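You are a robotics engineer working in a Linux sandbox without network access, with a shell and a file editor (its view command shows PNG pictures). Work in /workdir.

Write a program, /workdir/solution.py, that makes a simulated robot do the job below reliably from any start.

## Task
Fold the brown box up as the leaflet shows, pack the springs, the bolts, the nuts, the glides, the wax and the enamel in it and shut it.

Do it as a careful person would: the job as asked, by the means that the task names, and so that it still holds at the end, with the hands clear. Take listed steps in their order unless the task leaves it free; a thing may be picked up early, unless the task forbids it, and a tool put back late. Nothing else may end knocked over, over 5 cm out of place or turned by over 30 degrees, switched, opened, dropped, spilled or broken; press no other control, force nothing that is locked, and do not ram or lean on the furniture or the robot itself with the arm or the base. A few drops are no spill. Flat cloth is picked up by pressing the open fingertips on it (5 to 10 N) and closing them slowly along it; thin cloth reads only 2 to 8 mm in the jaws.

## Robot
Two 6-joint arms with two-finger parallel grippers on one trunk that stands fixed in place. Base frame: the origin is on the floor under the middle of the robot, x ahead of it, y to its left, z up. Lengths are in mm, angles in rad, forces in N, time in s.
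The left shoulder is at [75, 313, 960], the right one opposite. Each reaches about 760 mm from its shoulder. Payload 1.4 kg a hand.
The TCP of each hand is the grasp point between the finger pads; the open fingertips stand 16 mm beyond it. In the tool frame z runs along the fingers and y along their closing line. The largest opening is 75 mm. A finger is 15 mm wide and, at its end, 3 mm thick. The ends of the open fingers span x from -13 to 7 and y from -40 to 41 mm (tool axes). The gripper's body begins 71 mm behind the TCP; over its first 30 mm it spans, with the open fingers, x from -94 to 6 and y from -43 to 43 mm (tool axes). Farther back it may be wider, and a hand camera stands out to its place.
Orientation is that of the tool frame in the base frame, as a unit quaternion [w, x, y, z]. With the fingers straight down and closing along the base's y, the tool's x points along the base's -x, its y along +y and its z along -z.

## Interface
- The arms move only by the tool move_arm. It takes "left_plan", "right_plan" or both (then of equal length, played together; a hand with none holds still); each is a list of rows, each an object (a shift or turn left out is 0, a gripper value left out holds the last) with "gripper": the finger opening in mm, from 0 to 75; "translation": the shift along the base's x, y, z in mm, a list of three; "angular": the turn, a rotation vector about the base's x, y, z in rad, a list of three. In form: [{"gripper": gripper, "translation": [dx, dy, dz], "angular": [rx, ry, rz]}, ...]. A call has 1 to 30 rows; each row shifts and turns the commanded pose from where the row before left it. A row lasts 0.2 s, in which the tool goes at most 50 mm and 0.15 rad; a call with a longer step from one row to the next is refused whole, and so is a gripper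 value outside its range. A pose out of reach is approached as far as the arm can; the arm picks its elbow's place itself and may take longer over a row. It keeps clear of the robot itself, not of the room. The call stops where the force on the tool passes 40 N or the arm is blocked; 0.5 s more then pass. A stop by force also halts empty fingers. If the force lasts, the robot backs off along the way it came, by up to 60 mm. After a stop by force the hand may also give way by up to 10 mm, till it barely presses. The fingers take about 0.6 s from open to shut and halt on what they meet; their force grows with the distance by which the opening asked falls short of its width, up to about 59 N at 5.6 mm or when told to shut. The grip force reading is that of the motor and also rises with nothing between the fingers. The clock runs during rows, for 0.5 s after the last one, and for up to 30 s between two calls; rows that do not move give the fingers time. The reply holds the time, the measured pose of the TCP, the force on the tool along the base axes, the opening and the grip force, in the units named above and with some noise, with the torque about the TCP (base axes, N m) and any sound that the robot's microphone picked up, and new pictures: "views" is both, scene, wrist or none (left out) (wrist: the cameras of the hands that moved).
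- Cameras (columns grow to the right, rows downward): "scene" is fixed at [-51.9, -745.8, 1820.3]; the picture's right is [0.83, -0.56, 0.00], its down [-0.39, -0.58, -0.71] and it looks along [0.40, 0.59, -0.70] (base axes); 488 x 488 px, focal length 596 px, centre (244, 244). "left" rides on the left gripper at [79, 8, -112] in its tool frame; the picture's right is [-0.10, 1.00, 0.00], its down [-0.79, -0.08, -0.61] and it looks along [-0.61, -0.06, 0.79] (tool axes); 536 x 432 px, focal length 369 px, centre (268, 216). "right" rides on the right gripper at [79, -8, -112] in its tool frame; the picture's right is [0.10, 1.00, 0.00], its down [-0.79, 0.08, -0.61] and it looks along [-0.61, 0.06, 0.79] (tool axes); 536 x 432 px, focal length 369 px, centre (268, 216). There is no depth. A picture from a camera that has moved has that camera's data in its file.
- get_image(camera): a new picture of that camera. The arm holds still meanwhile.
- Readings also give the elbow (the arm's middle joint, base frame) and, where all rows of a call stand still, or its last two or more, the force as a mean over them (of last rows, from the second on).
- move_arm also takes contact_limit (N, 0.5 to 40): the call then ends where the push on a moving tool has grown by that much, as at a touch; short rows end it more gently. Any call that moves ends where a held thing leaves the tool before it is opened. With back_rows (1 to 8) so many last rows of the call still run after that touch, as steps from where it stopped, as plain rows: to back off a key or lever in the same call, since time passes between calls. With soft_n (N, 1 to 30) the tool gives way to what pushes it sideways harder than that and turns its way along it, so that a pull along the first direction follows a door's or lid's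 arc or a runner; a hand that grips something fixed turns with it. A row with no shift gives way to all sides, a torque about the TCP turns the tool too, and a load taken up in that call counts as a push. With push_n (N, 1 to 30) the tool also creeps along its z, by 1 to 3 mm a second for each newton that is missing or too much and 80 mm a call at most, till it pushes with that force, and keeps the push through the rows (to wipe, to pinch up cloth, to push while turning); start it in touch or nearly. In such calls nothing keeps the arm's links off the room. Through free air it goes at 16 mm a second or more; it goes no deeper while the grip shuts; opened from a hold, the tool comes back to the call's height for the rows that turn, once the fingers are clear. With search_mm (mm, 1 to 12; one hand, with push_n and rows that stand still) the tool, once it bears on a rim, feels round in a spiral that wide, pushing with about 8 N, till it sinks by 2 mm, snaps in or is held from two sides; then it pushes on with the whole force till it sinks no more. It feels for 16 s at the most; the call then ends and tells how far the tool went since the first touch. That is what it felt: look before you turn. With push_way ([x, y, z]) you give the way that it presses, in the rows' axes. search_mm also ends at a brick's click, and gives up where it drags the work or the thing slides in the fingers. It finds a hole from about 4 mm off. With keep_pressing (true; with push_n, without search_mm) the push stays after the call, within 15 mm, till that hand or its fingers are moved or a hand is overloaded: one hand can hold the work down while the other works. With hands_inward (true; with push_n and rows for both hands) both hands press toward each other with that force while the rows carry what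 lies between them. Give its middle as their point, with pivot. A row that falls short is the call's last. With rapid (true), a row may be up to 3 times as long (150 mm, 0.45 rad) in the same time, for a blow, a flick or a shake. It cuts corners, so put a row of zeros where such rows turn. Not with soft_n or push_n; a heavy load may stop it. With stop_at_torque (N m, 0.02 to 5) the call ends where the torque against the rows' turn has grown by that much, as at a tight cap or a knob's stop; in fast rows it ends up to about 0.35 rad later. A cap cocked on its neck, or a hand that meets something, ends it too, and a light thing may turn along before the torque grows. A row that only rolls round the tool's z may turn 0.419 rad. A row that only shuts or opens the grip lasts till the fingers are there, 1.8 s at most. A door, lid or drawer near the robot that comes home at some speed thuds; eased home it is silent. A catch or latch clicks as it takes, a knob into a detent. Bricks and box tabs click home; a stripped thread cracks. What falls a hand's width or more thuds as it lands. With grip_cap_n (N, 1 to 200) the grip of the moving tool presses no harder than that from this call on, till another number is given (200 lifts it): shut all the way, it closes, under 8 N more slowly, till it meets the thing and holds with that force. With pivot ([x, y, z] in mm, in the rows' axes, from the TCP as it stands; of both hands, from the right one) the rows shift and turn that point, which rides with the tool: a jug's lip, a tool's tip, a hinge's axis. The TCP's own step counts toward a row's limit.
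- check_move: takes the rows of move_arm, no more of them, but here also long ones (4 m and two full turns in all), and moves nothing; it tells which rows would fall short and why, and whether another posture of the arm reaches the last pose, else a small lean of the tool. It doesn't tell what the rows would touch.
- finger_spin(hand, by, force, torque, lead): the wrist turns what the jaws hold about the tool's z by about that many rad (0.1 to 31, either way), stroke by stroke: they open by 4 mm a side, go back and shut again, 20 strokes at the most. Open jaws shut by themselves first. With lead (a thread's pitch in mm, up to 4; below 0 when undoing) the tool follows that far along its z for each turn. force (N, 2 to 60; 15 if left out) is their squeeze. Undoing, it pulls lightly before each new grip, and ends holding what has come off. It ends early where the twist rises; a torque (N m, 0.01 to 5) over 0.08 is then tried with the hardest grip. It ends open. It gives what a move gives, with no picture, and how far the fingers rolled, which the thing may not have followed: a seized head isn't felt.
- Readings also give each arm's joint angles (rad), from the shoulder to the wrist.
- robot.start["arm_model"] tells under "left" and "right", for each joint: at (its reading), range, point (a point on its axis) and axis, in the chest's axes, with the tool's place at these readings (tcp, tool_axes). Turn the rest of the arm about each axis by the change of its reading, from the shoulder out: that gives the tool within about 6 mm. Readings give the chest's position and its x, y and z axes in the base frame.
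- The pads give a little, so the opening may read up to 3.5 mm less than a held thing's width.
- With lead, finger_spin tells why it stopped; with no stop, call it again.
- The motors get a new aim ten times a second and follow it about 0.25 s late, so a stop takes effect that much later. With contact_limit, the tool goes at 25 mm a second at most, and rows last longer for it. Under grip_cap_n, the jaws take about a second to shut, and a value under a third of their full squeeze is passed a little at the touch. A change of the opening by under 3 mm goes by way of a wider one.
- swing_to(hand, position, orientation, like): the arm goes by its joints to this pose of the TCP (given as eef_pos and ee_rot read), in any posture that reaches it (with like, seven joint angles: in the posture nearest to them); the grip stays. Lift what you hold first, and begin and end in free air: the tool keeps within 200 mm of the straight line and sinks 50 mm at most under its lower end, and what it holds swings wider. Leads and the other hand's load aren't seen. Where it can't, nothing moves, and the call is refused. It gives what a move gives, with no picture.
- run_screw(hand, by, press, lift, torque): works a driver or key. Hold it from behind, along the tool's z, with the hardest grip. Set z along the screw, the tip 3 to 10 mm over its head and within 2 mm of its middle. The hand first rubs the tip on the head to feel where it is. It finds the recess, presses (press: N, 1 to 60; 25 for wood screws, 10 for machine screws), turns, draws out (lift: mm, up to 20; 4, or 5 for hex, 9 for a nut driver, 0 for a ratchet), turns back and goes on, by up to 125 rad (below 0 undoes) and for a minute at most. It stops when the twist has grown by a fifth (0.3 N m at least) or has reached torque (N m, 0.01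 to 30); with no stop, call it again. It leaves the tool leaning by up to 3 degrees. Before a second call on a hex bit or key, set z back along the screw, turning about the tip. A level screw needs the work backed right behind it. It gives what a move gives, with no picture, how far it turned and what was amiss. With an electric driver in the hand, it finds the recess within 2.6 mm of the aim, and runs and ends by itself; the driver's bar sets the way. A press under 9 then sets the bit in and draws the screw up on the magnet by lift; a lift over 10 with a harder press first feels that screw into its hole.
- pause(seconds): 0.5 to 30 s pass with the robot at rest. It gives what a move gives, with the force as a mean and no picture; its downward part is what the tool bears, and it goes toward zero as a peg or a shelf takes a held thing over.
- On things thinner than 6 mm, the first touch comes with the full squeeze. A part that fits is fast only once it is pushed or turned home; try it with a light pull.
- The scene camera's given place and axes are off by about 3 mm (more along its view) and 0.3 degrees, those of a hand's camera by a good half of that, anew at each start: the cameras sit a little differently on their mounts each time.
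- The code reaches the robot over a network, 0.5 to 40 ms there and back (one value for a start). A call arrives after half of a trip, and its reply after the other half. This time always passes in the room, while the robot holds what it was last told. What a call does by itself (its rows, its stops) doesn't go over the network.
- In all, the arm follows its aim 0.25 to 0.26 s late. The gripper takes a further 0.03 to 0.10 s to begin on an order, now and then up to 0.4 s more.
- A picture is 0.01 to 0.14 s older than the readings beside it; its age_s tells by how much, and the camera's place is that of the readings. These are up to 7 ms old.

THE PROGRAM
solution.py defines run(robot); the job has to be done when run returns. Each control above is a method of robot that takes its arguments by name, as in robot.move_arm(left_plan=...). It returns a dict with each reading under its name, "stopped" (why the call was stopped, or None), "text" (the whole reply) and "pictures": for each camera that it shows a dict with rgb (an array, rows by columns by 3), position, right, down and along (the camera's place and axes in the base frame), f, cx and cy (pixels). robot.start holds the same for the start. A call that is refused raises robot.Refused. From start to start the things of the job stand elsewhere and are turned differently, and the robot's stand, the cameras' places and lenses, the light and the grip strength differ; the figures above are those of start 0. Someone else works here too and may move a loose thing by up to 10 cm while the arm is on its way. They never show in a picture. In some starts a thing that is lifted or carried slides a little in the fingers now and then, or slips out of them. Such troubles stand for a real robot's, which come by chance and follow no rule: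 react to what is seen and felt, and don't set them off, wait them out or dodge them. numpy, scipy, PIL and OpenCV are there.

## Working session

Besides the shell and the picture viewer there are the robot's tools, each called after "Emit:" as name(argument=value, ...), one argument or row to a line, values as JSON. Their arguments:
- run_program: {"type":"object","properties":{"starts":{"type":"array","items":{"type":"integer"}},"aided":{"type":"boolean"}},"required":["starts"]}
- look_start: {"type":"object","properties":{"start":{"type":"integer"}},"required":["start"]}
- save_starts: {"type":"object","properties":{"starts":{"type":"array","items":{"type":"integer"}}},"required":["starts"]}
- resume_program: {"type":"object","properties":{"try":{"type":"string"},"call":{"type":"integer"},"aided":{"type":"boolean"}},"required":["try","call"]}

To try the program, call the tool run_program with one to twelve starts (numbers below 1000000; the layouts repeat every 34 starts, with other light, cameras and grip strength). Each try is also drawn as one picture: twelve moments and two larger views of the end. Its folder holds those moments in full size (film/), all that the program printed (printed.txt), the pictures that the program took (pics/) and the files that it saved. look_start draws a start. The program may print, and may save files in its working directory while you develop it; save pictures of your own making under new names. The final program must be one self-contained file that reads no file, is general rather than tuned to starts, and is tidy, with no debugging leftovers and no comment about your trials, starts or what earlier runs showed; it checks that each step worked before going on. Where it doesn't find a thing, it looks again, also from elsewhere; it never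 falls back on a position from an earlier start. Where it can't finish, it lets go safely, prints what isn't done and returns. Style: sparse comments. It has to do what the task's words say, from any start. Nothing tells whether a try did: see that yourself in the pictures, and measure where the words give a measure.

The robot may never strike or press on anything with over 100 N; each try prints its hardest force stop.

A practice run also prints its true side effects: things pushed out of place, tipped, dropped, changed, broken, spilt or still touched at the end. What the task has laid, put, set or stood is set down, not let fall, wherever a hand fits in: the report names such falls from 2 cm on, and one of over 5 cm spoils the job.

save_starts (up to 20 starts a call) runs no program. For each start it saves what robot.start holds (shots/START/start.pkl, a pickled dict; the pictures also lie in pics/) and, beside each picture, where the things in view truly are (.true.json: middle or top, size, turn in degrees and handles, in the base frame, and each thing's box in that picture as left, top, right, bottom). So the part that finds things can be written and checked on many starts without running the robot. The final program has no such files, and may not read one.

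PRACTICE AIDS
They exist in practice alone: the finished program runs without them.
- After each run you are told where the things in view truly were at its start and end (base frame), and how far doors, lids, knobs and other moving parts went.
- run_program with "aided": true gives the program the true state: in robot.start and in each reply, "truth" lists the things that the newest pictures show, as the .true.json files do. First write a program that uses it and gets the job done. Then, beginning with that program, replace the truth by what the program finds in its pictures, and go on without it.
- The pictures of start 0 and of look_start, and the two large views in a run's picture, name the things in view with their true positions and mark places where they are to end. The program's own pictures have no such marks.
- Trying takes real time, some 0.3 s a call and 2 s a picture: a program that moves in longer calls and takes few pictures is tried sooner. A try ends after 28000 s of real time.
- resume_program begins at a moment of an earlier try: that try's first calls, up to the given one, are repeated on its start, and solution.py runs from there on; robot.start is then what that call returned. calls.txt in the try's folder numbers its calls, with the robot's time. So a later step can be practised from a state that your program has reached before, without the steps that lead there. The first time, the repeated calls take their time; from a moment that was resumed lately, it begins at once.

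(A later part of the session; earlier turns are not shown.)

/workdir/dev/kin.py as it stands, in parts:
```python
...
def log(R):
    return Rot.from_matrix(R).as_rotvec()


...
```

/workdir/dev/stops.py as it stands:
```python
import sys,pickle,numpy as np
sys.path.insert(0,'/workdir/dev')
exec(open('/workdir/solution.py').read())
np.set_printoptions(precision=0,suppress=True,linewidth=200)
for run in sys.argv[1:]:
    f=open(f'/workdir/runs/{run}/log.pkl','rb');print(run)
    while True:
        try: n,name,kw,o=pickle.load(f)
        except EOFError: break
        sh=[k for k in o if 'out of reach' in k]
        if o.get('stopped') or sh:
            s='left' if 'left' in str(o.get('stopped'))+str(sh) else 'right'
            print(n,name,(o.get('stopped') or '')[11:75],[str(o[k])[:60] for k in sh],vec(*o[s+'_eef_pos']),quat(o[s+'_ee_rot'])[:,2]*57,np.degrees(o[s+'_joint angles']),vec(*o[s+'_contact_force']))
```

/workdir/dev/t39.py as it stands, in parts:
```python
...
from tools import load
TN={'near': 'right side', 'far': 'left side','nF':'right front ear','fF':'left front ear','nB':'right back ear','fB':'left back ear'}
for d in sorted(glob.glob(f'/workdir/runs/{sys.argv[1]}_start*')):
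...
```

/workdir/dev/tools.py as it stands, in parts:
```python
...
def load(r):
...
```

```bash
cd /workdir/dev; for r in 055 056; do for d in ../runs/${r}_start*; do echo "## $d"; awk '/^== /{on=($2=="sides")} on' $d/out.txt | sed -E "s/ +/ /g; s/\[ /[/g; s/'//g" | grep -B1 -A1 -E 'peek (near|far) ' | grep -v '^--' | sed -E 's/ extra.*lead/ lead/; s/ err \[[^]]*\] \[[^]]*\]//; s/moved.*tilt 0//; s/ front ear/F/g; s/ back ear/B/g; s/ OFF.*//; s/peek [a-z]* //' | paste - - - | cut -c1-250; done; done
```

```text
## ../runs/055_start1
92 153 now 150 extra [7.8 -4.1 -5.6] l at [-72.9 3.2 19.9] push [10.1 -4.2 -8.4]	93 {near: 146.2, nearF: -27.9, nearB: -27.9}	95 look 229 0.88  {near: 87/87.4 s4, nearB: 5/-13.5 s1, nearF: -14/-13.5 s2}
135 153 now 155 extra [-2.6 -2.7 -10.1] l at [67.3 64.1 19.4] push [-3.5 -3.4 -12.8]	136 {far: 158.9, farF: -69.2}	138 look 166 0.72  {far: 93/95.1 s6, farF: -34/-39.2 s2, farB: -1/0.1 s1}
## ../runs/055_start11
89 153 now 152 extra [0.4 -1.7 -1.1] l at [-69.3 -1.5 20.6] push [1.3 -1. -4. ]	90 {near: 153.5, nearF: -58.4, nearB: -58.4}	92 look 137 0.58  {near: 95/93.0 s6, nearB: 1/-38.4 s2, nearF: -21/-38.5 s2}
123 153 now 153 extra [-1.2 1.2 -8.2] l at [69.6 30.9 19.9] push [-2.5 0.9 -9.2]	124 {far: 159.4, farF: -74.9, farB: -74.9}	126 look 211 0.84  {far: 93/95.5 s7, farF: 11/-42.9 s2, farB: -2/-74.9 s1}
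## ../runs/055_start14
92 153 now 156 extra [-5.6 3.6 -0.6] l at [64.7 2. 19.4] push [-6.9 2.8 -3.8]	93 {far: 157.7, farF: -69.7, farB: -69.7}	95 look 161 0.76  {far: 95/94.1 s7, farF: 4/-38.9 s1, farB: -1/-38.9 s1}
126 153 now 155 extra [2.7 2.7 -7.1] l at [-67. 29.3 19.6] push [3.9 3.4 -9.3]	127 {near: 152.6, nearF: -51.5, nearB: -51.4}	129 look 136 0.64  {near: 89/91.2 s4, nearB: 0/-51.4 s0, nearF: -4/-27.9 s0}
## ../runs/055_start17
97 153 now 157 extra [5.4 0.7 -2.7] l at [-63.1 2.9 19.5] push [4.3 -1.8 -8.9]	98 {near: 157.6, nearF: -69.5, nearB: -69.4}	100 look 94 0.55  {near: 91/94.2 s6, nearB: -2/-39.5 s1, nearF: 0/-39.5 s0}
139 153 now 154 extra [-8.5 -1.7 -1.7] l at [69.1 0.1 19.2] push [-11. -1.1 -3.7]	140 {far: 146.8, farF: -27.9, farB: -27.9}	142 look 170 0.84  {far: 87/87.5 s5, farF: 0/-13.4 s0, farB: -8/-27.9 s1}
## ../runs/055_start18
109 153 now 152 extra [-6.5 3.3 -0.1] l at [69.8 60.3 20.3] push [-8.5 3.5 -1.3]	110 {far: 155.3, farF: -60.7}	112 look 174 0.66  {far: 95/92.7 s6, farF: -3/-33.8 s2, farB: -32/0.1 s2}
142 153 now 155 extra [-1. 0.8 -0.4] l at [-66.5 28. 19.8] push [-0.1 1.9 -0.8]	143 {near: 153.6, nearF: -57.8}	145 look 213 0.81  {near: 92/91.9 s2, nearB: 0/0.2 s0, nearF: 0/-35.0 s0}
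## ../runs/055_start19
99 153 now 158 extra [-4.7 1.7 1.8] l at [63. 0.7 18.9] push [-4.6 1. -3. ]	100 {far: 157.5, farF: -69.2, farB: -69.2}	102 look 153 0.73  {far: 95/94.0 s7, farF: -26/-39.1 s1, farB: -0/-39.1 s0}
144 153 now 151 extra [8.5 -1.5 -1.5] l at [-70.1 0.1 20.6] push [10.8 -1.9 -5.8]	145 {near: 145.3, nearF: -25.2, nearB: -25.2}	147 look 172 0.68  {near: 85/86.7 s4, nearB: 0/-11.7 s4, nearF: -2/-25.2 s0}
## ../runs/055_start2
140 153 now 158 extra [-7.1 2.5 1.7] l at [62. 30.9 18.7] push [-7.6 2.1 -2.3]	141 {far: 158.6, farF: -72.3, farB: -72.3}	143 look 169 0.67  {far: 94/94.7 s6, farF: -1/-40.9 s1, farB: -1/-72.3 s1}
177 153 now 153 extra [-0.3 1.3 0. ] l at [-68.7 29.3 19.8] push [1.1 1.8 -2. ]	178 {near: 151.8, nearF: -52.5, nearB: -52.5}	180 look 148 0.63  {near: 91/91.3 s3, nearB: 1/-52.5 s0, nearF: -8/-32.5 s1}
## ../runs/055_start3
## ../runs/055_start6
107 153 now 154 extra [-6.7 2.3 -7.4] l at [68.5 -29.8 19.3] push [-8.5 2.1 -8.1]	108 {far: 159.3, farF: -73.8, farB: -73.8}	110 look 160 0.73  {far: 95/95.3 s9, farF: 5/-42.0 s1, farB: -1/-42.0 s1}
138 153 now 154 extra [2.9 0.1 -10.5] l at [-69.5 1.1 18.8] push [4.3 0.3 -12. ]	139 {near: 153.1, nearF: -53.2, nearB: -53.1}	141 look 167 0.85  {near: 90/91.5 s4, nearB: -28/-28.8 s2, nearF: 0/-28.8 s0}
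## ../runs/055_start7
## ../runs/055_start8
102 153 now 153 extra [2.7 2.2 -6.4] l at [-70. -0.8 19.3] push [4.3 2.9 -7.6]	103 {near: 153.1, nearF: -55.6, nearB: -55.4}	105 look 150 0.60  {near: 91/92.1 s3, nearB: 3/-32.4 s1, nearF: 2/-55.6 s0}
143 153 now 150 extra [-8.6 1.3 -12.3] l at [75.2 29.4 18.8] push [-11.6 3.9 -9.9]	144 {far: 148.6, farF: -30.4, farB: -36.1}	146 look 123 0.84  {far: 86/88.7 s6, farF: -20/-14.9 s0, farB: -17/-36.1 s2}
## ../runs/055_start9
190 156 now 158 extra [-4.2 1.3 0.1] l at [65.8 60.8 17.7] push [-5.2 0.9 -2.8]	191 {far: 157.1, farF: -68.4, farB: -68.4}	193 look 176 0.69  {far: 100/94.0 s5, farF: -34/-39.7 s2, farB: 3/-68.4 s1}
222 156 now 157 extra [0. 2.8 -11. ] l at [-65.1 57.3 18.3] push [0.7 4.2 -13. ]	223 {near: 153.9, nearF: -53.0}	225 look 201 0.82  {near: 92/92.0 s4, nearB: 0/0.1 s0, nearF: -28/-29.0 s3}
## ../runs/056_start0
110 143 now 138 lead 14 l at [81.5 31.5 21.7] push [-4.1 2.4 -0.2]	111 {far: 135.4, farF: -2.1, farB: -2.1}	113 look 207 0.86  {far: 80/80.6 s8, farF: -1/-1.3 s2, farB: -2/-2.1 s2}
142 143 now 143 lead 5 l at [-74. 29.2 24.3] push [2.3 -0.3 -5.4]	143 {near: 141.6, nearF: -14.3}	145 look 169 0.66  {near: 85/84.4 s3, nearB: 0/0.2 s0, nearF: -2/-0.9 s0}
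## ../runs/056_start10
84 143 now 144 lead 3 l at [-71.4 -0.1 25.7] push [2.3 1.2 -5.5]	85 {near: 140.3, nearF: -11.7, nearB: -11.7}	87 look 182 0.64  {near: 85/83.6 s2, nearB: -2/-0.8 s2, nearF: -1/-0.8 s2}
123 143 now 141 lead 14 l at [78.3 26.9 22.2] push [-2.8 2.4 -2.8]	124 {far: 137.3, farF: -5.5, farB: -5.4}	126 look 177 0.86  {far: 81/81.7 s6, farF: 2/-1.0 s1, farB: -1/-1.0 s2}
## ../runs/056_start12
103 143 now 140 lead 14 l at [80.8 30.8 20.8] push [-4.7 2.9 1.5]	104 {far: 134.3}	106 look 199 0.83  {far: 80/79.8 s7, farF: 1/-0.6 s1, farB: 0/-0.5 s2}
135 143 now 143 lead 9 l at [-76. 1.2 22.7] push [3.5 0. -8.7]	136 {near: 135.1}	138 look 174 0.66  {near: 80/80.3 s4, nearB: -1/-1.4 s2, nearF: 0/-1.4 s0}
## ../runs/056_start13
95 143 now 136 lead 14 l at [81.3 59.2 23.1] push [-3. 2.2 -2.8]	96 {far: 135.8, farF: -2.8, farB: -2.8}	98 look 157 0.69  {far: 81/80.8 s7, farF: -2/-1.2 s2, farB: -1/-1.2 s2}
128 143 now 142 lead 6 l at [-73.7 57. 25. ] push [2.1 0.4 -6.6]	129 {near: 139.3, nearF: -9.7}	131 look 112 0.56  {near: 70/83.0 s3, nearB: -2/-0.9 s1, nearF: 0/-0.9 s0}
165 146 now 139 lead 14 l at [-85.4 1.8 17.7] push [2.3 -0.5 -10.1]	166 {near: 136.3, nearF: -3.6, nearB: -3.6}	168 look 195 0.87  {near: 82/83.0 s6, nearB: 0/-1.0 s3, nearF: -5/-1.0 s1}
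## ../runs/056_start15
103 143 now 130 lead 14 l at [83.1 60.6 27.2] push [-4.2 2. -4. ]	104 {far: 138.4, farF: -7.8, farB: -7.7}	106 look 210 0.91  {far: 83/82.4 s7, farF: -1/-1.3 s2, farB: -1/-7.7 s1}
139 143 now 142 lead 11 l at [-74.5 25.4 24.4] push [2.1 -0.6 -7.3]	140 {near: 136.8, nearF: -4.6, nearB: -4.6}	142 look 177 0.86  {near: 84/81.4 s3, nearB: -0/-4.6 s0, nearF: 0/-1.0 s0}
## ../runs/056_start16
109 143 now 144 lead 7 l at [-71.3 -38.8 25.4] push [2.9 -0.7 -6.8]	110 {near: 144.2, nearF: -21.9, nearB: -21.9}	112 look 162 0.59  {near: 86/85.7 s3, nearB: -0/-8.8 s2, nearF: -8/-8.9 s1}
149 143 now 130 lead 14 l at [85.1 56.5 23.3] push [-3.4 0.4 -2.4]	150 {far: 121.8}	152 look 162 0.83  {far: 72/72.0 s5, farF: 1/-0.0 s1, farB: -0/0.1 s1}
186 146 now 145 lead 14 l at [82.3 28.6 16.8] push [-3.1 2.4 -0.7]	187 {far: 127.5}	189 look 115 0.87  {far: 75/75.6 s4, farF: 0/-0.0 s0, farB: -0/0.1 s1}
225 149 now 142 lead 14 l at [84.3 -1.7 16.8] push [-2.4 2.1 -0.6]	226 {far: 128.0}	228 look 96 0.79  {far: 75/75.8 s4, farF: 0/-0.0 s0, farB: -1/0.1 s2}
266 140 now 126 lead 14 l at [87.2 58.5 23.9] push [-2.1 -0.1 -0.7]	267 {far: 115.9}	269 look 185 0.87  {far: 77/75.8 s5, farF: 0/-0.0 s1, farB: -0/0.1 s1}
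## ../runs/056_start17
85 143 now 143 lead 8 l at [-74.4 4. 23.8] push [-2.9 -3.1 -6.3]	86 {near: 15.5}	88 look 133 0.76  {near: 12/15.5 s2, nearB: -1/0.0 s0, nearF: -0/-0.0 s0}
124 143 now 139 lead 12 l at [73.1 -1.9 28. ] push [-1.6 -2.8 -13.4]	125 {far: 145.7, farF: -27.6, farB: -27.6}	127 look 163 0.78  {far: 86/87.7 s6, farF: 0/-14.3 s0, farB: -10/-27.6 s1}
160 143 now 143 lead 14 l at [-77.4 32.5 21.9] push [-2.8 -2.6 -8.3]	161 {near: 21.1}	163 look 196 0.89  {near: 16/21.1 s4, nearB: -1/-0.0 s1, nearF: 2/-0.0 s1}
198 146 now 145 lead 14 l at [-70.6 54.6 25.7] push [-0.5 -4.5 -17.2]	199 {near: 138.9, nearF: -9.1}	201 look 193 0.85  {near: 83/82.8 s3, nearB: -2/-0.0 s1, nearF: -1/-1.2 s2}
## ../runs/056_start3
150 143 now 136 lead 14 l at [78.3 27.9 26.1] push [-2.5 1. -4.7]	151 {far: 136.3, farF: -3.5, farB: -3.5}	153 look 124 0.72  {far: 81/81.1 s6, farF: -11/-1.3 s0, farB: -1/-3.5 s2}
183 143 now 143 lead 1 l at [-69.1 57.3 28.2] push [1.8 0.2 -5.9]	184 {near: 140.6, nearF: -12.3, farB: -1.3}	186 look 126 0.63  {near: 86/83.8 s4, nearB: -1/0.1 s1, nearF: -0/-0.7 s0}
## ../runs/056_start4
110 143 now 143 lead 6 l at [-70.2 -5.3 26.9] push [2.3 -0.9 -9.2]	111 {near: 141.6, nearF: -14.4, nearB: -14.4}	113 look 220 0.83  {near: 83/84.5 s2, nearB: -7/-0.9 s2, nearF: -1/-1.0 s2}
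152 143 now 137 lead 14 l at [77.3 56.4 26. ] push [-0.9 -1.6 -9.5]	153 {far: 137.5, farF: -6.0}	155 look 196 0.82  {far: 82/81.9 s6, farF: -2/-0.9 s2, farB: -0/0.0 s2}
## ../runs/056_start5
97 143 now 136 lead 14 l at [80.6 -0.6 23.8] push [-2.7 0.1 -4.1]	98 {far: 135.9, farF: -3.4, farB: -3.4}	100 look 173 0.75  {far: 80/80.7 s8, farF: -7/-1.2 s3, farB: -1/-1.2 s2}
134 143 now 139 lead 14 l at [-75.4 21.9 26.1] push [3.5 -6.4 -16.1]	135 {near: 136.4, nearF: -3.6, nearB: -3.6}	137 look 203 0.90  {near: 83/81.1 s5, nearB: 0/-3.6 s1, nearF: 0/-1.1 s0}
## ../runs/056_start7
86 143 now 142 lead 12 l at [-75.9 -1.4 23.7] push [1.3 -0.7 -7.1]	87 {near: 140.3, nearF: -11.8, nearB: -11.8}	89 look 157 0.66  {near: 83/83.6 s6, nearB: -1/-0.9 s2, nearF: 1/-0.9 s1}
129 143 now 137 lead 14 l at [82. 55.3 21.6] push [-2.8 0.1 -4.6]	130 {far: 136.6, farF: -4.4, farB: -4.4}	132 look 229 0.94  {far: 81/81.3 s6, farF: -0/-1.0 s1, farB: -1/-4.4 s2}
## ../runs/056_start9
182 143 now 137 lead 14 l at [78.4 27.6 24.9] push [-1.4 0.1 -4.2]	183 {far: 134.9}	185 look 171 0.71  {far: 80/80.2 s6, farF: 0/-1.2 s1, farB: -1/-1.2 s2}
216 143 now 143 lead 8 l at [-73. -39.5 24.9] push [2.5 -1.3 -7.4]	217 {near: 138.7, nearF: -8.4, nearB: -8.4}	219 look 214 0.90  {near: 87/82.6 s6, nearB: -0/-1.2 s2, nearF: -1/-1.2 s2}
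257 146 now 132 lead 14 l at [83.5 -1.7 23.8] push [-1. -0.7 -4.4]	258 {far: 131.0}	260 look 144 0.92  {far: 80/80.2 s11, farF: 1/-1.1 s0, farB: -0/-1.1 s2}
```

```bash
cd /workdir/dev; ls old; awk '/def fold_over/,/def fold_ear/' old/fold*.py | head -60; awk '/^== /{on=($2=="sides")} on' ../runs/056_start17/out.txt | sed -E "s/ +/ /g; s/\[ /[/g; s/'//g" | head -48 | cut -c1-190
```

```text
aided.py
bench055.py
box.py
cals.py
d1.py
d2.py
dry.py
exp1.py
exp2.py
exp3.py
exp4.py
exp5.py
exp6.py
exp7.py
exp8.py
exp9.py
exp_cal.py
exp_grip.py
fit0.py
fold055.py
fold1.py
hand.py
harness.py
items.py
items1.py
kin.py
lib.py
main.py
mkstate.py
mock.py
mont.py
pack055.py
plan.py
raw.py
rect.py
rig0.py
rig1.py
rig2.py
rig3.py
rigmod.py
see.py
solution055.py
state.py
steps.py
t1.py
t10.py
t11.py
t12.py
t13.py
t14.py
t15.py
t16.py
t17.py
t18.py
t19.py
t2.py
t3.py
t4.py
t5.py
t6.py
t7.py
t8.py
t9.py
tools.py
v.py
    def fold_over(self, name, depths, final):
        """Pushes a raised flap up and over, far enough for it to spring back to upright."""
        rig, (H, u, _) = self.rig, crease(self.angle, name)
        axis, L, start = np.cross(u, UP), span(name), self.angle[name]
        bite = min(15, L * np.sin(np.radians(start)) - 1.5)

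        def make(place, R0, tilt):
            x, face, flat = lowest_corner(R0), -np.sign(R0[:, 1] @ u), 102 + tilt

            def way(deg, f=1):
                Q, R = swivel(axis, deg), swivel(axis, tilt) @ R0
                force = f * np.interp(deg, (70, 100, 150), (5, 3.5, 3)) * (Q @ UP if deg > 90 else -u)
                if deg > flat:
                    return Way(H + axis * place + Q @ ((L - np.interp(deg - flat, (5, 30), (bite, 15))) * u - 1.5 * UP), R, 0, force, (x, face * 3, 16))
                return Way(H + axis * place + Q @ (L * u - 1.5 * UP), R, 0, force, (x, face * (3 + .21 * bite), 16 - bite))
            return way
        s, way, held = self.plan_flap(name, make, (start, 90, final), (0, -30, 30, -60, 60), (0, 8, 16, 24), depths, 18, (1, 2), [name])
        self.hold(OTHER[s], held)
        self.travel(s, way(start).by(u * 9), grip_cap_n=10)
        self.look(s)
        rig.reach(s, way(start, 0).by(u * 9 + UP), step=20, tol=1.5)
        self.lean_on(s, [way(start, 0), way(start)], held, rest=1)
        now, extra, dwell = start, vec(0, 0, 0), [8, 4, 2, 1]
        for _ in range(28):
            deg = min(final, now + 13)
            ways = [way(k) for k in ((now + deg) / 2, deg)]
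            self.lean_on(s, [w.but(force=w.force + extra) for w in ways], held, step=4, rest=1)
            if self.pressed_to(s, name) > final - 3:
                rig.wait(dwell.pop())
            w, now = ways[-1], max(start, self.pressed_to(s, name))
            rig.show(f'{deg:.0f} now {now:.0f} extra {extra}', s)  #D
            if not dwell:
                break
            total = w.force + extra + (w.p - rig.here(s, w.at, True).p) * (.15, .15, 1.5 * (now > 115))
            extra = np.r_[total[:2] * min(1, 10 / np.hypot(*total[:2])), np.clip(total[2], -15, 3)] - w.force
        peek(self, s, name)  #D
        clear = way(90, 0).by(u * 14)
        self.lean_on(s, [way(deg, (deg - 90) / 90) for deg in np.linspace(final - 8, 90, 5)] + [clear, clear.by(UP * 55)], held, step=10)
        self.angle[name] = .62 * final - 4
        self.look(s, ranges(name))
        self.unhold(OTHER[s], held)

    def fold_ear(self, name, final):
== sides 23 111 cpu 40 05:29:10
 plan near left room 10.7 place 0 z [-17.2 -11.9 -53. ] x [0.1 -1. 0.2] hold [48.4 0. 3. ] [1.3 35.1 -44.9] [-1. -0.1 -0.1]
29 look 136 0.76 moved [0. 0.] err [0.4 -0.2] -0.0 tilt 0 {} OFF {} NEW {}
32 down l at [-158.4 -0.3 4.5] err [2.3 -0.3 1.5] [-0.2 -0.7 -0.2] push [-2.1 -2.9 -9.1]
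33 push l at [-154. 2.7 3.8] err [0.7 2.7 0.8] [0.7 -0.1 -0.2] push [6.9 -4.1 -10.2]
34 11 l at [-150.8 1.5 15.8] err [2.7 1.5 3. ] [0.5 -0.2 -0.2] push [4.4 -7. -13.7]
35 21 l at [-148.5 1.8 24.3] err [2. 1.8 2.1] [0.2 -0.2 -0.2] push [5.1 -5.6 -10.9]
36 32 l at [-144.6 2. 32.2] err [1.2 2. 1.3] [0.4 -0.2 0.2] push [5.2 -3.5 -5.9]
39 look 111 0.67 moved [1. -1.] err [0.7 0.9] 0.1 tilt 0 {near: 15/16.4 s6} OFF {} NEW {}
 plan far left room 15.0 place 0 z [6. 0. -56.7] x [0. -1. 0.] hold [-48.4 0. 3. ] [13.2 6.5 -55.1] [0.3 -1. -0. ]
46 look 172 0.83 moved [1. -1.] err [0.6 -0.1] -0.1 tilt 0 {} OFF {} NEW {}
50 down l at [159.5 1.5 3.2] err [-1.2 1.5 0.2] [0.3 0. 0.3] push [0.1 -0.5 -3.7]
51 push l at [155.6 -0.3 6.2] err [0.9 -0.3 3.2] [0. -0.3 0. ] push [-8.7 -0.8 -6.2]
52 11 l at [152.5 -0. 14.6] err [-1. -0. 1.8] [0.2 -0.2 0.3] push [-8. -0.5 -1.4]
53 21 l at [150.9 -0.2 24.2] err [0.4 -0.2 1.9] [0.2 -0.1 0. ] push [-7.4 -0.8 -2.1]
54 32 l at [144.9 -0.1 33.5] err [-0.9 -0.1 2.6] [0.1 0. 0.3] push [-5.2 -1.7 -5.6]
57 look 130 0.83 moved [0. -1.] err [1. 1.] -0.1 tilt 0 {far: 15/15.9 s7} OFF {} NEW {}
 plan near left room 10.7 place 0 z [-22.7 -11.9 -50.9] x [0.1 -1. 0.2] hold [48.4 0. 3. ] [1.3 35.1 -44.9] [-1. -0.1 -0.1]
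64 look 142 0.74 moved [0. -1.] err [-0.2 -1.3] 0.1 tilt 0 {} OFF {} NEW {}
68 32 now 71 extra [0. 0. 0.] lead 0 l at [-143. -0. 31.4] err [4.5 -0. 3.2] [0. -0.6 0.5] push [0.6 -5.9 -11. ]
69 46 now 86 extra [-0.7 0. 0. ] lead 0 l at [-120.5 -4. 39.5] err [19.3 -4. 1. ] [-0.8 -4.3 0.1] push [-1.6 -4.9 -8.6]
70 60 now 76 extra [-3.6 0.6 0. ] lead 0 l at [-120.2 0.3 49.1] err [9.5 0.3 2.4] [0.1 -1.9 -0.1] push [-3.9 -5.7 -11.2]
71 74 now 72 extra [-5. 0.6 0. ] lead 0 l at [-117.1 3. 55.8] err [0.7 3. 3.8] [0.7 0.2 -0.1] push [-3.7 -5.5 -10.2]
72 86 now 81 extra [-5.1 0.1 0. ] lead 0 l at [-109.7 3.4 57.4] err [-3.4 3.4 3. ] [0.5 1. -0.3] push [-2.7 -4.1 -7. ]
73 95 now 91 extra [-4.6 -0.4 0. ] lead 0 l at [-100.5 2.1 57.7] err [-2.1 2.1 3.2] [0.3 0.6 -0.5] push [-2.3 -3.9 -6.3]
74 105 now 104 extra [-4.3 -0.7 0. ] lead 0 l at [-88. -0.3 57.5] err [1.3 -0.3 4.4] [-0. 0.2 -0.4] push [-2. -3.6 -6.3]
75 118 now 112 extra [-4.5 -0.7 0. ] lead 0 l at [-83.2 2.3 52. ] err [-5. 2.3 2.8] [0.3 1.1 -0.3] push [-1.9 -2.8 -5.3]
76 126 now 122 extra [-4.5 -0.7 0. ] lead 3 l at [-85.3 3. 35.6] err [-6.8 3. 3.3] [0.5 1.5 -0.4] push [-2.1 -2.9 -5.7]
77 136 now 129 extra [-4.5 -0.7 0. ] lead 5 l at [-80.4 3.8 30.2] err [-7.4 3.8 3.3] [0.9 1.8 -0.4] push [-2.5 -3.1 -6. ]
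79 143 now 143 extra [-4.5 -0.7 0. ] lead 8 l at [-74.5 3.2 23.9] err [-5.7 3.2 2.8] [0.6 1.7 -1. ] push [-2.2 -2.6 -5.3]
81 143 now 143 extra [-4.5 -0.7 0. ] lead 8 l at [-74.4 3.2 23.9] err [-5.5 3.2 2.8] [0.6 1.7 -1. ] push [-2.3 -2.7 -5.4]
83 143 now 143 extra [-4.5 -0.7 0. ] lead 8 l at [-74. 3.2 23.9] err [-5.1 3.2 2.8] [0.7 1.7 -1. ] push [-2.4 -2.8 -5.6]
85 143 now 143 extra [-4.5 -0.7 0. ] lead 8 l at [-74.4 4. 23.8] err [-5.5 4. 2.6] [0.7 1.7 -1. ] push [-2.9 -3.1 -6.3]
86 peek near {near: 15.5}
88 look 133 0.76 moved [0. -2.] err [0.6 0.8] 0.1 tilt 0 {near: 12/15.5 s2, near back ear: -1/0.0 s0, near front ear: -0/-0.0 s0} OFF {} NEW {}
93 look 234 0.82 moved [0. -2.] err [1.1 0.4] 0.1 tilt 0 {near: 8/15.5 s9, near back ear: 4/0.0 s2, near front ear: 3/-0.0 s1} OFF {} NEW {}
 plan far left room 15.0 place 0 z [0. 0. -57.] x [0. -1. 0.] hold [-48.4 0. 3. ] [13.2 6.5 -55.1] [0.3 -1. -0. ]
99 look 162 0.79 moved [0. -2.] err [1.6 -0.9] -0.1 tilt 0 {} OFF {near: 8/15.5} NEW {}
104 29 now 32 extra [0. 0. 0.] lead 0 l at [148.2 -0.1 27.1] err [-0.5 -0.1 1. ] [0.2 0.3 -0.2] push [-4.5 -0.5 -1. ]
105 43 now 46 extra [0.1 0. 0. ] lead 0 l at [140.4 -0.3 37.7] err [-1. -0.3 1. ] [0.3 0.4 -0.2] push [-4.4 -0.4 -0.8]
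106 57 now 59 extra [0.2 0.1 0. ] lead 0 l at [130.8 -0.3 47. ] err [-0.9 -0.3 1.7] [0.3 0.4 -0.2] push [-4.1 -0.6 -1.7]
107 71 now 79 extra [0.4 0.1 0. ] lead 0 l at [112.5 1.2 53. ] err [-7.7 1.2 1.8] [0. 1.5 -0.3] push [-3.5 -0.6 -2.7]
108 85 now 85 extra [1.5 -0.1 0. ] lead 0 l at [107.7 -0.1 54.9] err [0.1 -0.1 0.7] [0. 0.2 -0.3] push [-2.4 -0.3 -1.1]
109 99 now 94 extra [1.5 -0.1 0. ] lead 0 l at [99.5 0.2 55.8] err [4.6 0.2 1.6] [0. -0.9 0.1] push [-2.5 -0.7 -2.2]
110 108 now 103 extra [0.8 -0.1 0. ] lead 0 l at [93.9 0.7 42.3] err [3.2 0.7 1.5] [0.2 -0.9 0.1] push [-3. -0.8 -2.5]
111 117 now 105 extra [0.3 -0.2 0. ] lead 0 l at [92.7 -0.3 42. ] err [7.6 -0.3 4.3] [-0.2 -1.4 0.2] push [-3.1 -1.5 -6.5]
112 125 now 114 extra [-0.8 -0.2 0. ] lead 0 l at [86. -1. 39.8] err [5.3 -1. 5.5] [-0.1 -0.6 -0.1] push [-3.3 -1.6 -7.2]
113 128 now 128 extra [-0.8 -0.2 0. ] lead 5 l at [78.4 -1.3 34.3] err [1.9 -1.3 4.1] [-0.3 0.3 -0. ] push [-2.5 -1.1 -6.5]
```

```bash
cd /workdir/dev; cat replay.py | head -70; cat lk.py | head -40; cat mkstate.py
```

```text
"""replay.py SOLUTION RUN K...: replays logged replies through the program and dumps what every look started from."""
import sys,io,contextlib,pickle,traceback,os
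from tools import load
import numpy as np
def one(k):
    G={};exec(open(sys.argv[1]).read(),G)
    L=[e for e in load(f'{sys.argv[2]}_start{k}') if e[1]!='mark']
    class R:
        class Refused(Exception): pass
        def __init__(s): s.start=L[0][3];s.i=0;s.n=0;s.truth={};s.fresh=set();s.note(s.start)
        def note(s,o):
            if o.get('truth'): s.fresh={t['name'].replace('brown box ','') for t in o['truth']}
            for t in o.get('truth',[]) or []: s.truth[t['name'].replace('brown box ','')]=t
        def __getattr__(s,name):
            def call(**kw):
                if L[s.i+1][1]!=name:
                    if name=='swing_to': raise s.Refused('x')
                    raise SystemExit(f'diverged at {s.i}')
                s.i+=1;s.n=L[s.i][0];s.note(L[s.i][3]);return L[s.i][3]
            return call
    r=R();out=[];V=G['View'];S=G['Sighting']
    init=V.__init__
    def vinit(self,picture,c,R,doubt,arms=(),solids=()):
        init(self,picture,c,R,doubt,arms,solids)
        self.src=(r.n,next((cam for cam,p in L[r.i][3].get('pictures',{}).items() if p['rgb'] is picture['rgb']),None),c,R,doubt,arms)
    V.__init__=vinit
    sinit=S.__init__
    def s2(self,views,o,F,angles,loose,free,stray,*a,**kw):
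        sinit(self,views,o,F,angles,loose,free,stray,*a,**kw)
        if r.truth and (not out or out[-1]['n']!=r.n):
            job=G['JOB'];O,FF=G['true_box'](job);D=G['DEV']
            out.append(dict(n=r.n,views=[v.src for v in views],o=o,F=F,angles=dict(angles),loose=loose,free=free,to=job.board[0]+O-D['O'],tF=FF@D['F'].T@job.board[1],
                true={k:r.truth[n]['now'] for k,n in G['TN'].items() if n in r.truth},fresh={k for k,n in G['TN'].items() if n in r.fresh},got=(self.o,self.F,dict(self.angle),self.points,self.share),tilt=r.truth['brown box']['tilt']))
    S.__init__=s2
    b=G['begin']
    def begin(job): G['JOB']=job;b(job)
    G['begin']=begin
    msg='ok'
    with contextlib.redirect_stdout(io.StringIO()):
        try: G['_run'](r)
        except (SystemExit,Exception) as e: msg=repr(e)[:80]
    pickle.dump(out,open(f'looks/{sys.argv[2]}_{k}.pkl','wb'))
    print(k,len(out),r.i,len(L),msg,flush=True)
from multiprocessing import Pool
Pool(2,maxtasksperchild=1).map(one,sys.argv[3:],1)
import sys,glob,pickle,time
from tools import load,sheet
exec(open('/workdir/solution.py').read())
np.set_printoptions(precision=1,suppress=True,linewidth=200)
def looks(f,pics=True):
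    run,k=f.split('/')[-1][:-4].split('_')
    D=pickle.load(open(f,'rb'))
    P={n:o.get('pictures') for n,name,_,o in load(f'{run}_start{k}') if name!='mark'} if pics else None
    for d in D:
        d['k']=k
        if pics: d['mk']=lambda d=d:[View(P[n][cam],c,R,doubt,arms) for n,cam,c,R,doubt,arms in d['views']]
    return D
def err(d,o,F): return np.r_[(o-d['to'])[:2],np.degrees(log(F@d['tF'].T)[2])]
from tools import *
import base64
if len(sys.argv)<3: open('state.py','w').write('\nSTATE = None\n')
else:
    st=[kw['state'] for n,name,kw,o in load(sys.argv[1]) if name=='mark' and kw['label']==sys.argv[2]][-1]
    open('state.py','w').write(f'\nimport pickle, base64\nSTATE = pickle.loads(base64.b64decode({base64.b64encode(pickle.dumps(st))!r}))\n');print('resume',rundir(sys.argv[1]),st['n'])
```

```bash
cd /workdir/dev; cat > t40.py <<'E'
import pickle, sys, numpy as np
np.set_printoptions(precision=1, suppress=True, linewidth=200)
run, s, a, b = sys.argv[1], sys.argv[2], int(sys.argv[3]), int(sys.argv[4])
f = open(f'/workdir/runs/{run}/log.pkl', 'rb')
while True:
    try: n, name, kw, o = pickle.load(f)
    except EOFError: break
    if a <= n <= b and name != 'mark':
        plan = kw.get(s + '_plan', [])
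        d = sum((np.array(r.get('translation', (0, 0, 0))) for r in plan), np.zeros(3))
        print(n, name, len(plan), d, np.array(o[s + '_eef_pos']), np.array(o[s + '_contact_force']), o[s + '_grip_width'], o.get('stopped'))
    if n > b: break
E
python3 t40.py 056_start17 left 64 69; python3 t40.py 056_start17 left 134 143;  python3 t40.py 056_start17 left 170 182; awk '/^== /{on=($2=="sides")} on' ../runs/056_start17/out.txt | sed -E "s/ +/ /g; s/\[ /[/g; s/'//g" | grep -A4 'plan near' | tail -12 | cut -c1-190
```

```text
64 move_arm 1 [0. 0. 0.] [190.8 144.2 868.3] [ 2.4 -0.8 -1. ] 0.1 None
65 move_arm 8 [ -4.2  -2.2 -94.5] [187.9 141.4 775.7] [-0.6  0.7  1.3] 0.1 None
66 move_arm 3 [-0.  -0.9 -2.2] [187.2 140.6 772.3] [ 0.7 -0.4  1.3] 0.1 None
67 move_arm 9 [37.8 -4.4 -3.3] [203.  139.6 774. ] [-8.6  0.2  1.9] 0.1 None
68 move_arm 6 [ 2.9  1.1 14. ] [209.4 139.7 786.5] [-6.9 -0.8 -2.7] 0.1 None
69 move_arm 5 [ 4.6  1.1 10.9] [229.2 136.7 794.3] [-0.1  0.5 -1.2] 0.1 None
134 move_arm 0 [0. 0. 0.] [270.5 475.9 949.2] [ 1.7  1.6 -0.8] 0.1 None
135 move_arm 0 [0. 0. 0.] [270.5 475.8 949.3] [0.9 0.6 0.3] 0.1 None
136 move_arm 17 [ -76.5 -300.6  -81. ] [192.1 177.2 870.4] [ 2.7 -0.5 -0.2] 0.1 None
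137 move_arm 1 [0. 0. 0.] [192.8 177.  870.1] [1.2 0.3 0.4] 0.1 None
138 move_arm 8 [ -3.7  -0.9 -98.4] [190.7 175.6 771. ] [-1.3  0.6  1.2] 0.1 None
139 move_arm 9 [43.3 -5.2 -4.2] [203.3 175.2 771.4] [-8.2  1.6  2.2] 0.1 None
140 move_arm 6 [ 0.5  1.3 14.5] [208.9 175.3 783.5] [-7.4 -0.7 -3.6] 0.1 None
141 move_arm 5 [ 3.2  0.4 12. ] [217.1 175.2 795.2] [-4.7  0.3 -4.3] 0.1 None
142 move_arm 5 [ 2.7  1.  10.5] [222.  175.5 805. ] [-4.9 -1.5 -2.8] 0.1 None
143 move_arm 5 [ 8.4 -0.3  6.1] [248.9 170.3 810.2] [-2.3  0.9  0.5] 0.1 None
170 move_arm 1 [0. 0. 0.] [191.2 206.  869.3] [2.5 0.1 0. ] 0.1 None
171 move_arm 8 [ -2.9   0.8 -97.6] [189.2 206.7 772.2] [ 0.4 -0.3  0.8] 0.1 None
172 move_arm 3 [-0.7 -2.3 -1.4] [187.6 204.4 770.6] [ 2.  -0.3 -0.7] 0.1 None
173 move_arm 9 [44.9 -0.7 -3.3] [203.4 206.1 771.5] [-7.2  1.1  0.1] 0.1 None
174 move_arm 6 [ 1.9  0.9 14. ] [210.6 206.2 784.3] [-5.8 -1.  -1.8] 0.1 None
175 move_arm 5 [ 1.7  0.1 11.6] [219.2 205.7 794.1] [-5.5  1.  -2.6] 0.1 None
176 move_arm 5 [2.4 0.5 8.4] [223.  205.7 803.3] [-6.7  1.  -0.8] 0.1 None
177 move_arm 5 [ 9.9 -0.3  5.8] [232.1 206.  809.5] [-6.8 -1.4 -0.6] 0.1 None
178 move_arm 4 [ 7.4 -0.5  2.6] [238.3 205.8 812.5] [-5.1  0.3 -1. ] 0.1 None
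179 move_arm 4 [ 9.5 -1.   0.8] [244.3 205.9 814.5] [-7.9  0.4  1.8] 0.1 None
180 move_arm 5 [11.1 -0.9 -0.7] [250.4 205.8 815.4] [-6.6  1.3  5.8] 0.1 None
181 move_arm 5 [12.6 -1.  -1.8] [257.9 205.8 815.9] [-5.6  2.4  9.5] 0.1 None
182 move_arm 5 [14.7 -1.4 -2.9] [282.  203.7 808.1] [-7.1  2.   2. ] 0.1 None
--
 plan near left room 7.7 place 30 z [-15.7 0. -54.8] x [0. -1. 0.] hold [48.4 0. 3. ] [1.7 41.7 -38.9] [-0.6 -0.5 -0.6]
137 look 191 0.81 moved [0. -4.] err [0.5 -0.3] 0.0 tilt 0 {} OFF {far front ear: 0/-14.3, far back ear: -10/-14.2} NEW {far back ear: -14.2}
140 22 now 49 extra [0. 0. 0.] lead 0 l at [-147.7 31.3 22.9] err [3.5 1.3 2.6] [0.2 -0.5 -0. ] push [1.6 -3.9 -13.1]
141 36 now 56 extra [-0.5 -0.2 0. ] lead 0 l at [-138.3 31.1 34.7] err [7. 1.1 2.9] [0.3 -1. -0.1] push [0.4 -4.7 -14.9]
142 50 now 53 extra [-1.6 -0.4 0. ] lead 0 l at [-135. 32.1 43.8] err [1.7 2.1 2.4] [0.1 -0.5 -0.3] push [0.9 -3.3 -9.6]
--
 plan near left room 5.5 place 60 z [-15.7 0. -54.8] x [0. -1. 0.] hold [48.4 30. 3. ] [0.6 41.7 -38.9] [-0.6 -0.6 -0.6]
170 look 191 0.83 moved [0. -4.] err [0.8 -0.8] -0.0 tilt 0 {} OFF {far front ear: 0/-14.2, far back ear: -10/-14.2} NEW {}
174 30 now 53 extra [0. 0. 0.] lead 0 l at [-142. 61.7 30.1] err [6.4 1.7 3.7] [0.2 -0.7 -0.1] push [0.2 -5.9 -20. ]
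175 44 now 59 extra [-1. -0.3 0. ] lead 0 l at [-133.6 61.7 39.5] err [7.4 1.7 2.5] [0.2 -1.2 -0.1] push [0.2 -4.8 -14.5]
176 58 now 58 extra [-2.1 -0.5 0. ] lead 0 l at [-130.1 61.7 48.5] err [1.2 1.7 2.9] [0.2 0.1 -0.4] push [0.6 -4. -10.8]
```

```bash
cd /workdir/dev; for d in ../runs/055_start{1,11,14,17,18,2,6,8,9} ../runs/056_start{5,10}; do echo "## $d"; awk '/^== /{on=($2=="front")} on' $d/out.txt | grep -E 'shut|rolled|HEARD|press| down l' | tail -n +2 | awk '{printf "%s %s %s %s| ", $1, $2, $3, ($1=="HEARD"? $4 $5 $6 $7 $8 : "")}' | cut -c1-330; echo; done; ls ../runs/056_start12; cat tools.py | head -30
```

```text
## ../runs/055_start1
284 shut 23.3 | 285 rolled 8.9 | HEARD 287 heard click,click| 287 down l | 295 press l | 

## ../runs/055_start11
281 shut 23.2 | 282 rolled 8.3 | HEARD 284 heard click,click| 284 down l | 291 press l | 

## ../runs/055_start14
291 shut 23.9 | 292 rolled 8.7 | HEARD 294 heard click,click| 294 down l | 300 press l | 

## ../runs/055_start17
265 down l | 315 shut 23.0 | 316 rolled 8.5 | HEARD 318 heard click,click| 318 down l | 325 press l | 

## ../runs/055_start18
306 shut 23.4 | 307 rolled 9.0 | HEARD 309 heard click,click| 309 down l | 316 press l | 

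## ../runs/055_start2
347 shut 23.4 | 348 rolled 8.7 | HEARD 350 heard click,click| 350 down l | 358 press l | 

## ../runs/055_start6
319 shut 23.4 | 320 rolled 8.8 | HEARD 322 heard click,click| 322 down l | 328 press l | 

## ../runs/055_start8
292 shut 23.4 | 293 rolled 8.6 | HEARD 295 heard click,click| 295 down l | 303 press l | 

## ../runs/055_start9
409 shut 21.4 | 410 rolled 8.6 | HEARD 412 heard click,click| 412 down l | 421 press l | 

## ../runs/056_start5
267 down l | 316 shut 20.8 | 317 rolled 0.0 | 355 shut 19.3 | 356 rolled 9.0 | 358 down l | 360 shut 14.4 | 361 rolled 9.1 | 363 down l | 365 shut 14.2 | 366 rolled 9.0 | 368 down l | HEARD 373 heard click,click| 373 press l | 378 press l | 384 press l | 

## ../runs/056_start10
292 shut 21.3 | 293 rolled 9.1 | HEARD 295 heard click,click| 295 down l | 300 press l | 

calls.txt
film
film.png
log.pkl
out.txt
pics
printed.txt
solution.py
import sys,pickle,glob,cv2,numpy as np
sys.path.insert(0,'/workdir/dev')
np.set_printoptions(precision=1,suppress=True,linewidth=200)
def rundir(r):
    r=str(r)
    return sorted(glob.glob(f'/workdir/runs/{r}*'))[-1] if not r.startswith('/') else r
def load(r):
    d=rundir(r) if not glob.glob(f'/workdir/runs/{r}') else f'/workdir/runs/{r}'
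    f=open(d+'/log.pkl','rb');out=[]
    while True:
        try: n,name,kw,o=pickle.load(f)
        except EOFError: break
        for p in o.get('pictures',{}).values(): p['rgb']=cv2.imdecode(p.pop('png'),1)
        out.append((n,name,kw,o))
    return out
def sheet(ims,cols=3,scale=1.,out='/workdir/pics/m.png',labels=None):
    ims=[cv2.resize(i,None,fx=scale,fy=scale,interpolation=cv2.INTER_AREA if scale<1 else cv2.INTER_CUBIC) for i in ims]
    h=max(i.shape[0] for i in ims);w=max(i.shape[1] for i in ims)
    W=np.zeros((h*((len(ims)+cols-1)//cols),w*cols,3),np.uint8)
    for k,i in enumerate(ims):
        if i.ndim==2: i=np.dstack([i]*3)
        i=np.ascontiguousarray(i)
        if labels: cv2.putText(i,str(labels[k]),(3,14),0,.5,(255,255,0),1,cv2.LINE_AA)
        W[(k//cols)*h:(k//cols)*h+i.shape[0],(k%cols)*w:(k%cols)*w+i.shape[1]]=i
    cv2.imwrite(out,W[...,::-1])
```

```bash
cd /workdir/dev; awk '/^== /{on=($2=="ears")} on' ../runs/056_start0/out.txt | sed -E "s/ +/ /g; s/\[ /[/g; s/'//g" | cut -c1-260; python3 t40.py 056_start0 right 166 176; python3 stops.py 056_start0 | head; grep -n "def withdraw" -A16 pack.py
```

```text
== ears 147 457 cpu 89 05:41:11
 plan far front ear left room 15.0 z [20.2 -20.2 -49.4] x [-0.5 -0.8 0.1] contact [42.8 39.3 20.2] hold [0. -40. 3.] [10.1 10.8 -55.1] [-0.7 0.7 0. ]
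153 look 122 0.94 moved [-46. 7.] err [1.9 0.4] -0.1 tilt 0 {} OFF {} NEW {}
154 pre l at [145.4 117. 40.6] err [-0.5 0.5 -2.2] [-0.2 0.1 0.1] push [-0.1 0.3 0.4]
156 over l at [74.8 47.7 23.2] err [5.4 -3.5 2.8] [-0.8 -0.9 0. ] push [-0.1 1. 0.9]
159 look 156 0.82 moved [-46. 7.] err [1.2 -0.9] -0.1 tilt 0 {far front ear: 88/87.9 s7} OFF {} NEW {far: 76.9}
 plan near back ear right room 15.0 z [0. 28.5 -49.4] x [-0.9 -0.4 -0.3] contact [43.2 44. 15.7] hold [40. 40. 3.] [9.5 -11.3 -55.1] [-0.9 0.2 -0.2]
167 look 196 0.78 moved [-46. 7.] err [1.4 -1.4] -0.2 tilt 0 {} OFF {} NEW {}
169 pre r at [-134.7 -108.4 48.1] err [0.1 1.9 -0.4] [-0.1 -0.2 -0.2] push [-0.2 -1.7 3.1]
 STOP stopped in row 10 (right hand): the force on the tool passed its limit []
near back ear: a hand was stopped
181 look 144 0.92 moved [-34. 25.] err [0.3 1.1] 0.2 tilt 0 {near back ear: 12/11.4 s3} OFF {} NEW {}
 plan near front ear left room 14.9 z [0. -14.8 -55.1] x [-0.5 -0.8 0.2] contact [37.6 36. 17.1] hold [0. -40. 3.] [17. 20.6 -50.3] [-0.9 -0. -0.3]
188 look 161 0.79 moved [-34. 25.] err [1.3 -0.9] 0.1 tilt 0 {} OFF {} NEW {}
189 pre l at [-146. 116.4 43.7] err [-1.9 -0.5 -1. ] [-0.1 0.4 0.3] push [0. 0.9 2.3]
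191 over l at [-79.8 53.4 16.9] err [-7.7 -2.6 -0.8] [-0.2 1.2 -0.2] push [0. 1.3 3.3]
194 look 219 0.85 moved [-34. 25.] err [-0.9 -0.1] 0.4 tilt 0 {near front ear: 88/89.7 s4} OFF {} NEW {near: 80.1}
 plan far back ear left room 4.7 z [28.5 0. -49.4] x [0. 1. 0.] contact [47.8 40.8 22.6] hold [-40. 0. 3.] [23.4 34.5 -38.9] [0.3 -0.8 -0.5]
202 look 175 0.84 moved [-33. 26.] err [2.6 -0.6] -0.1 tilt 0 {} OFF {near: 82/72.0} NEW {near: 72.0}
203 pre l at [148.6 -117.4 37.1] err [-1.6 0.1 -1.2] [0.1 0.4 0.1] push [0.6 -0.1 0. ]
far back ear: the arms would meet
!! ears the arms would meet
166 move_arm 22 [ 14.2 538.5 -79.5] [282.8  54.6 869.6] [-1.6 -2.6 -0.1] 0.1 None
167 move_arm 1 [0. 0. 0.] [282.6  55.8 869.5] [-2.2 -3.1  0.3] 0.1 None
168 move_arm 7 [ -0.7  -0.5 -77.3] [280.5  56.  792.8] [-2.2 -1.3  2.1] 0.1 None
169 move_arm 3 [ 0.8 -0.8  2. ] [282.1  55.6 792.8] [ 0.8  0.7 -0.6] 0.1 None
170 move_arm 30 [101.2  -8.1   9. ] [352.3  18.  800.2] [ -9.4 -16.1  11.8] 0.8 None
171 move_arm 15 [-14.2  54.6 -16.5] [345.8  37.3 801.2] [-1.1  0.1  3.1] 0.2 stopped in row 10 (right hand): the force on the tool passed its limit at 41 N (the readings are from after the stop); the commanded pose is now the measured one
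172 swing_to 0 [0. 0. 0.] [346.4  36.4 801.5] [-0.3 -0.6  3.8] 0.2 None
173 swing_to 0 [0. 0. 0.] [346.3  36.3 802.1] [ 0.  -0.8  1.5] 0.3 None
174 move_arm 0 [0. 0. 0.] [346.2  36.3 802.2] [0.3 0.2 1.2] 0.3 None
175 move_arm 0 [0. 0. 0.] [346.1  36.2 802.2] [-0.1 -1.4  1.8] 0.3 None
176 move_arm 4 [ 2.  -1.7  3. ] [347.1  35.3 804.1] [-2.1 -1.7 -0.7] 0.3 None
056_start0
171 move_arm row 10 (right hand): the force on the tool passed its limit at 4 [] [346.  37. 801.] [ -6.  20. -53.] [41. 47.  0. 81. 42. 70. 15.] [-1.  0.  3.]
310:    def withdraw(self):
311-        """Lets go of everything and takes both hands to rest."""
312-        rig = self.rig
313-        if self.carrier:
314-            self.set_down()
315-        busy = [s for s in SIGN if not self.parked(s)]
316-        for s in busy:
317-            width = rig.last[s + '_grip_width']
318-            now = rig.here(s, loaded=True).but(grip=min(75, width + 20) if width > 1.5 else None)
319-            rig.go({s: now}, step=6, rest=3)
320-            if now.p[2] < 90:
321-                with suppress(Trouble):
322-                    rig.go({s: self.above(s, backed(now, 35), 0)}, step=10)
323-        for s in sorted(busy, key=lambda s: -SIGN[s] * rig.here(s).p[1]):
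324-            self.edge_away(s)
325-            self.park(s)
326-
```

```bash
cd /workdir/dev; sed -n 285,345p pack.py; cat v.py; python3 v.py 056_start0 left,right,scene 3 1 167 181 202
```

```text
            if -6 < rig.last[s + '_grip_width'] - width < 5:
                self.carrier = s
                if rig.go({s: [self.raised(shut, 30), backed(self.raised(shut, 30), 45)]}, step=10) and rig.last[s + '_grip_width'] > width - 6:
                    return s, held, width
                return self.set_down()
        self.let_go(s, w.grip)

    def let_go(self, s, grip):
        rig = self.rig
        now = rig.here(s, loaded=True)
        rig.go({s: now}, step=4)
        rig.go({s: now.but(grip=min(grip, 75))}, rest=4)
        clear = self.raised(now, 30)
        clear = clear.by(UP * max(0, 70 - clear.p[2]))
        rig.go({s: [self.raised(now, 10), self.raised(now, 30), clear, backed(clear, 15).but(grip=75)]}, step=12, rest=3)
        self.carrier = None

    def set_down(self):
        """Lowers what a hand still carries onto whatever is under it."""
        rig, s = self.rig, self.carrier
        now = rig.here(s)
        if rig.last[s + '_grip_width'] > 8:
            self.lower(s, self.raised(now, -now.p[2] - 8), now.p[2] + 8)
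        self.let_go(s, rig.last[s + '_grip_width'] + 12)

    def withdraw(self):
        """Lets go of everything and takes both hands to rest."""
        rig = self.rig
        if self.carrier:
            self.set_down()
        busy = [s for s in SIGN if not self.parked(s)]
        for s in busy:
            width = rig.last[s + '_grip_width']
            now = rig.here(s, loaded=True).but(grip=min(75, width + 20) if width > 1.5 else None)
            rig.go({s: now}, step=6, rest=3)
            if now.p[2] < 90:
                with suppress(Trouble):
                    rig.go({s: self.above(s, backed(now, 35), 0)}, step=10)
        for s in sorted(busy, key=lambda s: -SIGN[s] * rig.here(s).p[1]):
            self.edge_away(s)
            self.park(s)

    def edge_away(self, s):
        """Moves a hand up and outward in short steps till it is well clear of the other arm."""
        rig = self.rig
        for _ in range(5):
            other, now = rig.balls(OTHER[s]), rig.here(s)
            if ball_gap(rig.balls(s), other) > 25:
                break
            steps = [now.by(d) for d in grid((-15, 0, 15), (0, 20 * SIGN[s]), (5, 20)) if rig.joints(s, now.by(d), 1)[2] > 0]
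            rig.go({s: max(steps, key=lambda w: ball_gap(arm_balls(s, rig.joints(s, w, 1)[0]), other), default=now)}, step=10, rest=1)

    def put(self, name, s, held, width, tray):
        """Sets the held item down in the box. Where it lands on another's edge, it tries again with more room."""
        rig, placed = self.rig, tray.place(s, held, width)
        for margin in (7, 11, None):
            if not placed:
                break
            w = placed[1]
            hang = max(((TIP - held.skin()) @ R[2]).max() for R in (rig.here(s).R, w.R))
            if not self.travel(s, w, height=75 + hang, rest=2):
from tools import *
run,cam,cols,scale=sys.argv[1],sys.argv[2],int(sys.argv[3]),float(sys.argv[4])
L=load(run);want=[int(a) for a in sys.argv[5:]]
S=[(f'{n}{c[0]}',p['rgb']) for n,_,_,o in L[1:] for c,p in o.get('pictures',{}).items() if c[0] in cam and (not want or n in want)]
print([l for l,_ in S]);sheet([i for _,i in S],cols,scale,labels=[l for l,_ in S])
['167s', '167r', '167l', '181s', '181l', '202s', '202r', '202l']
```

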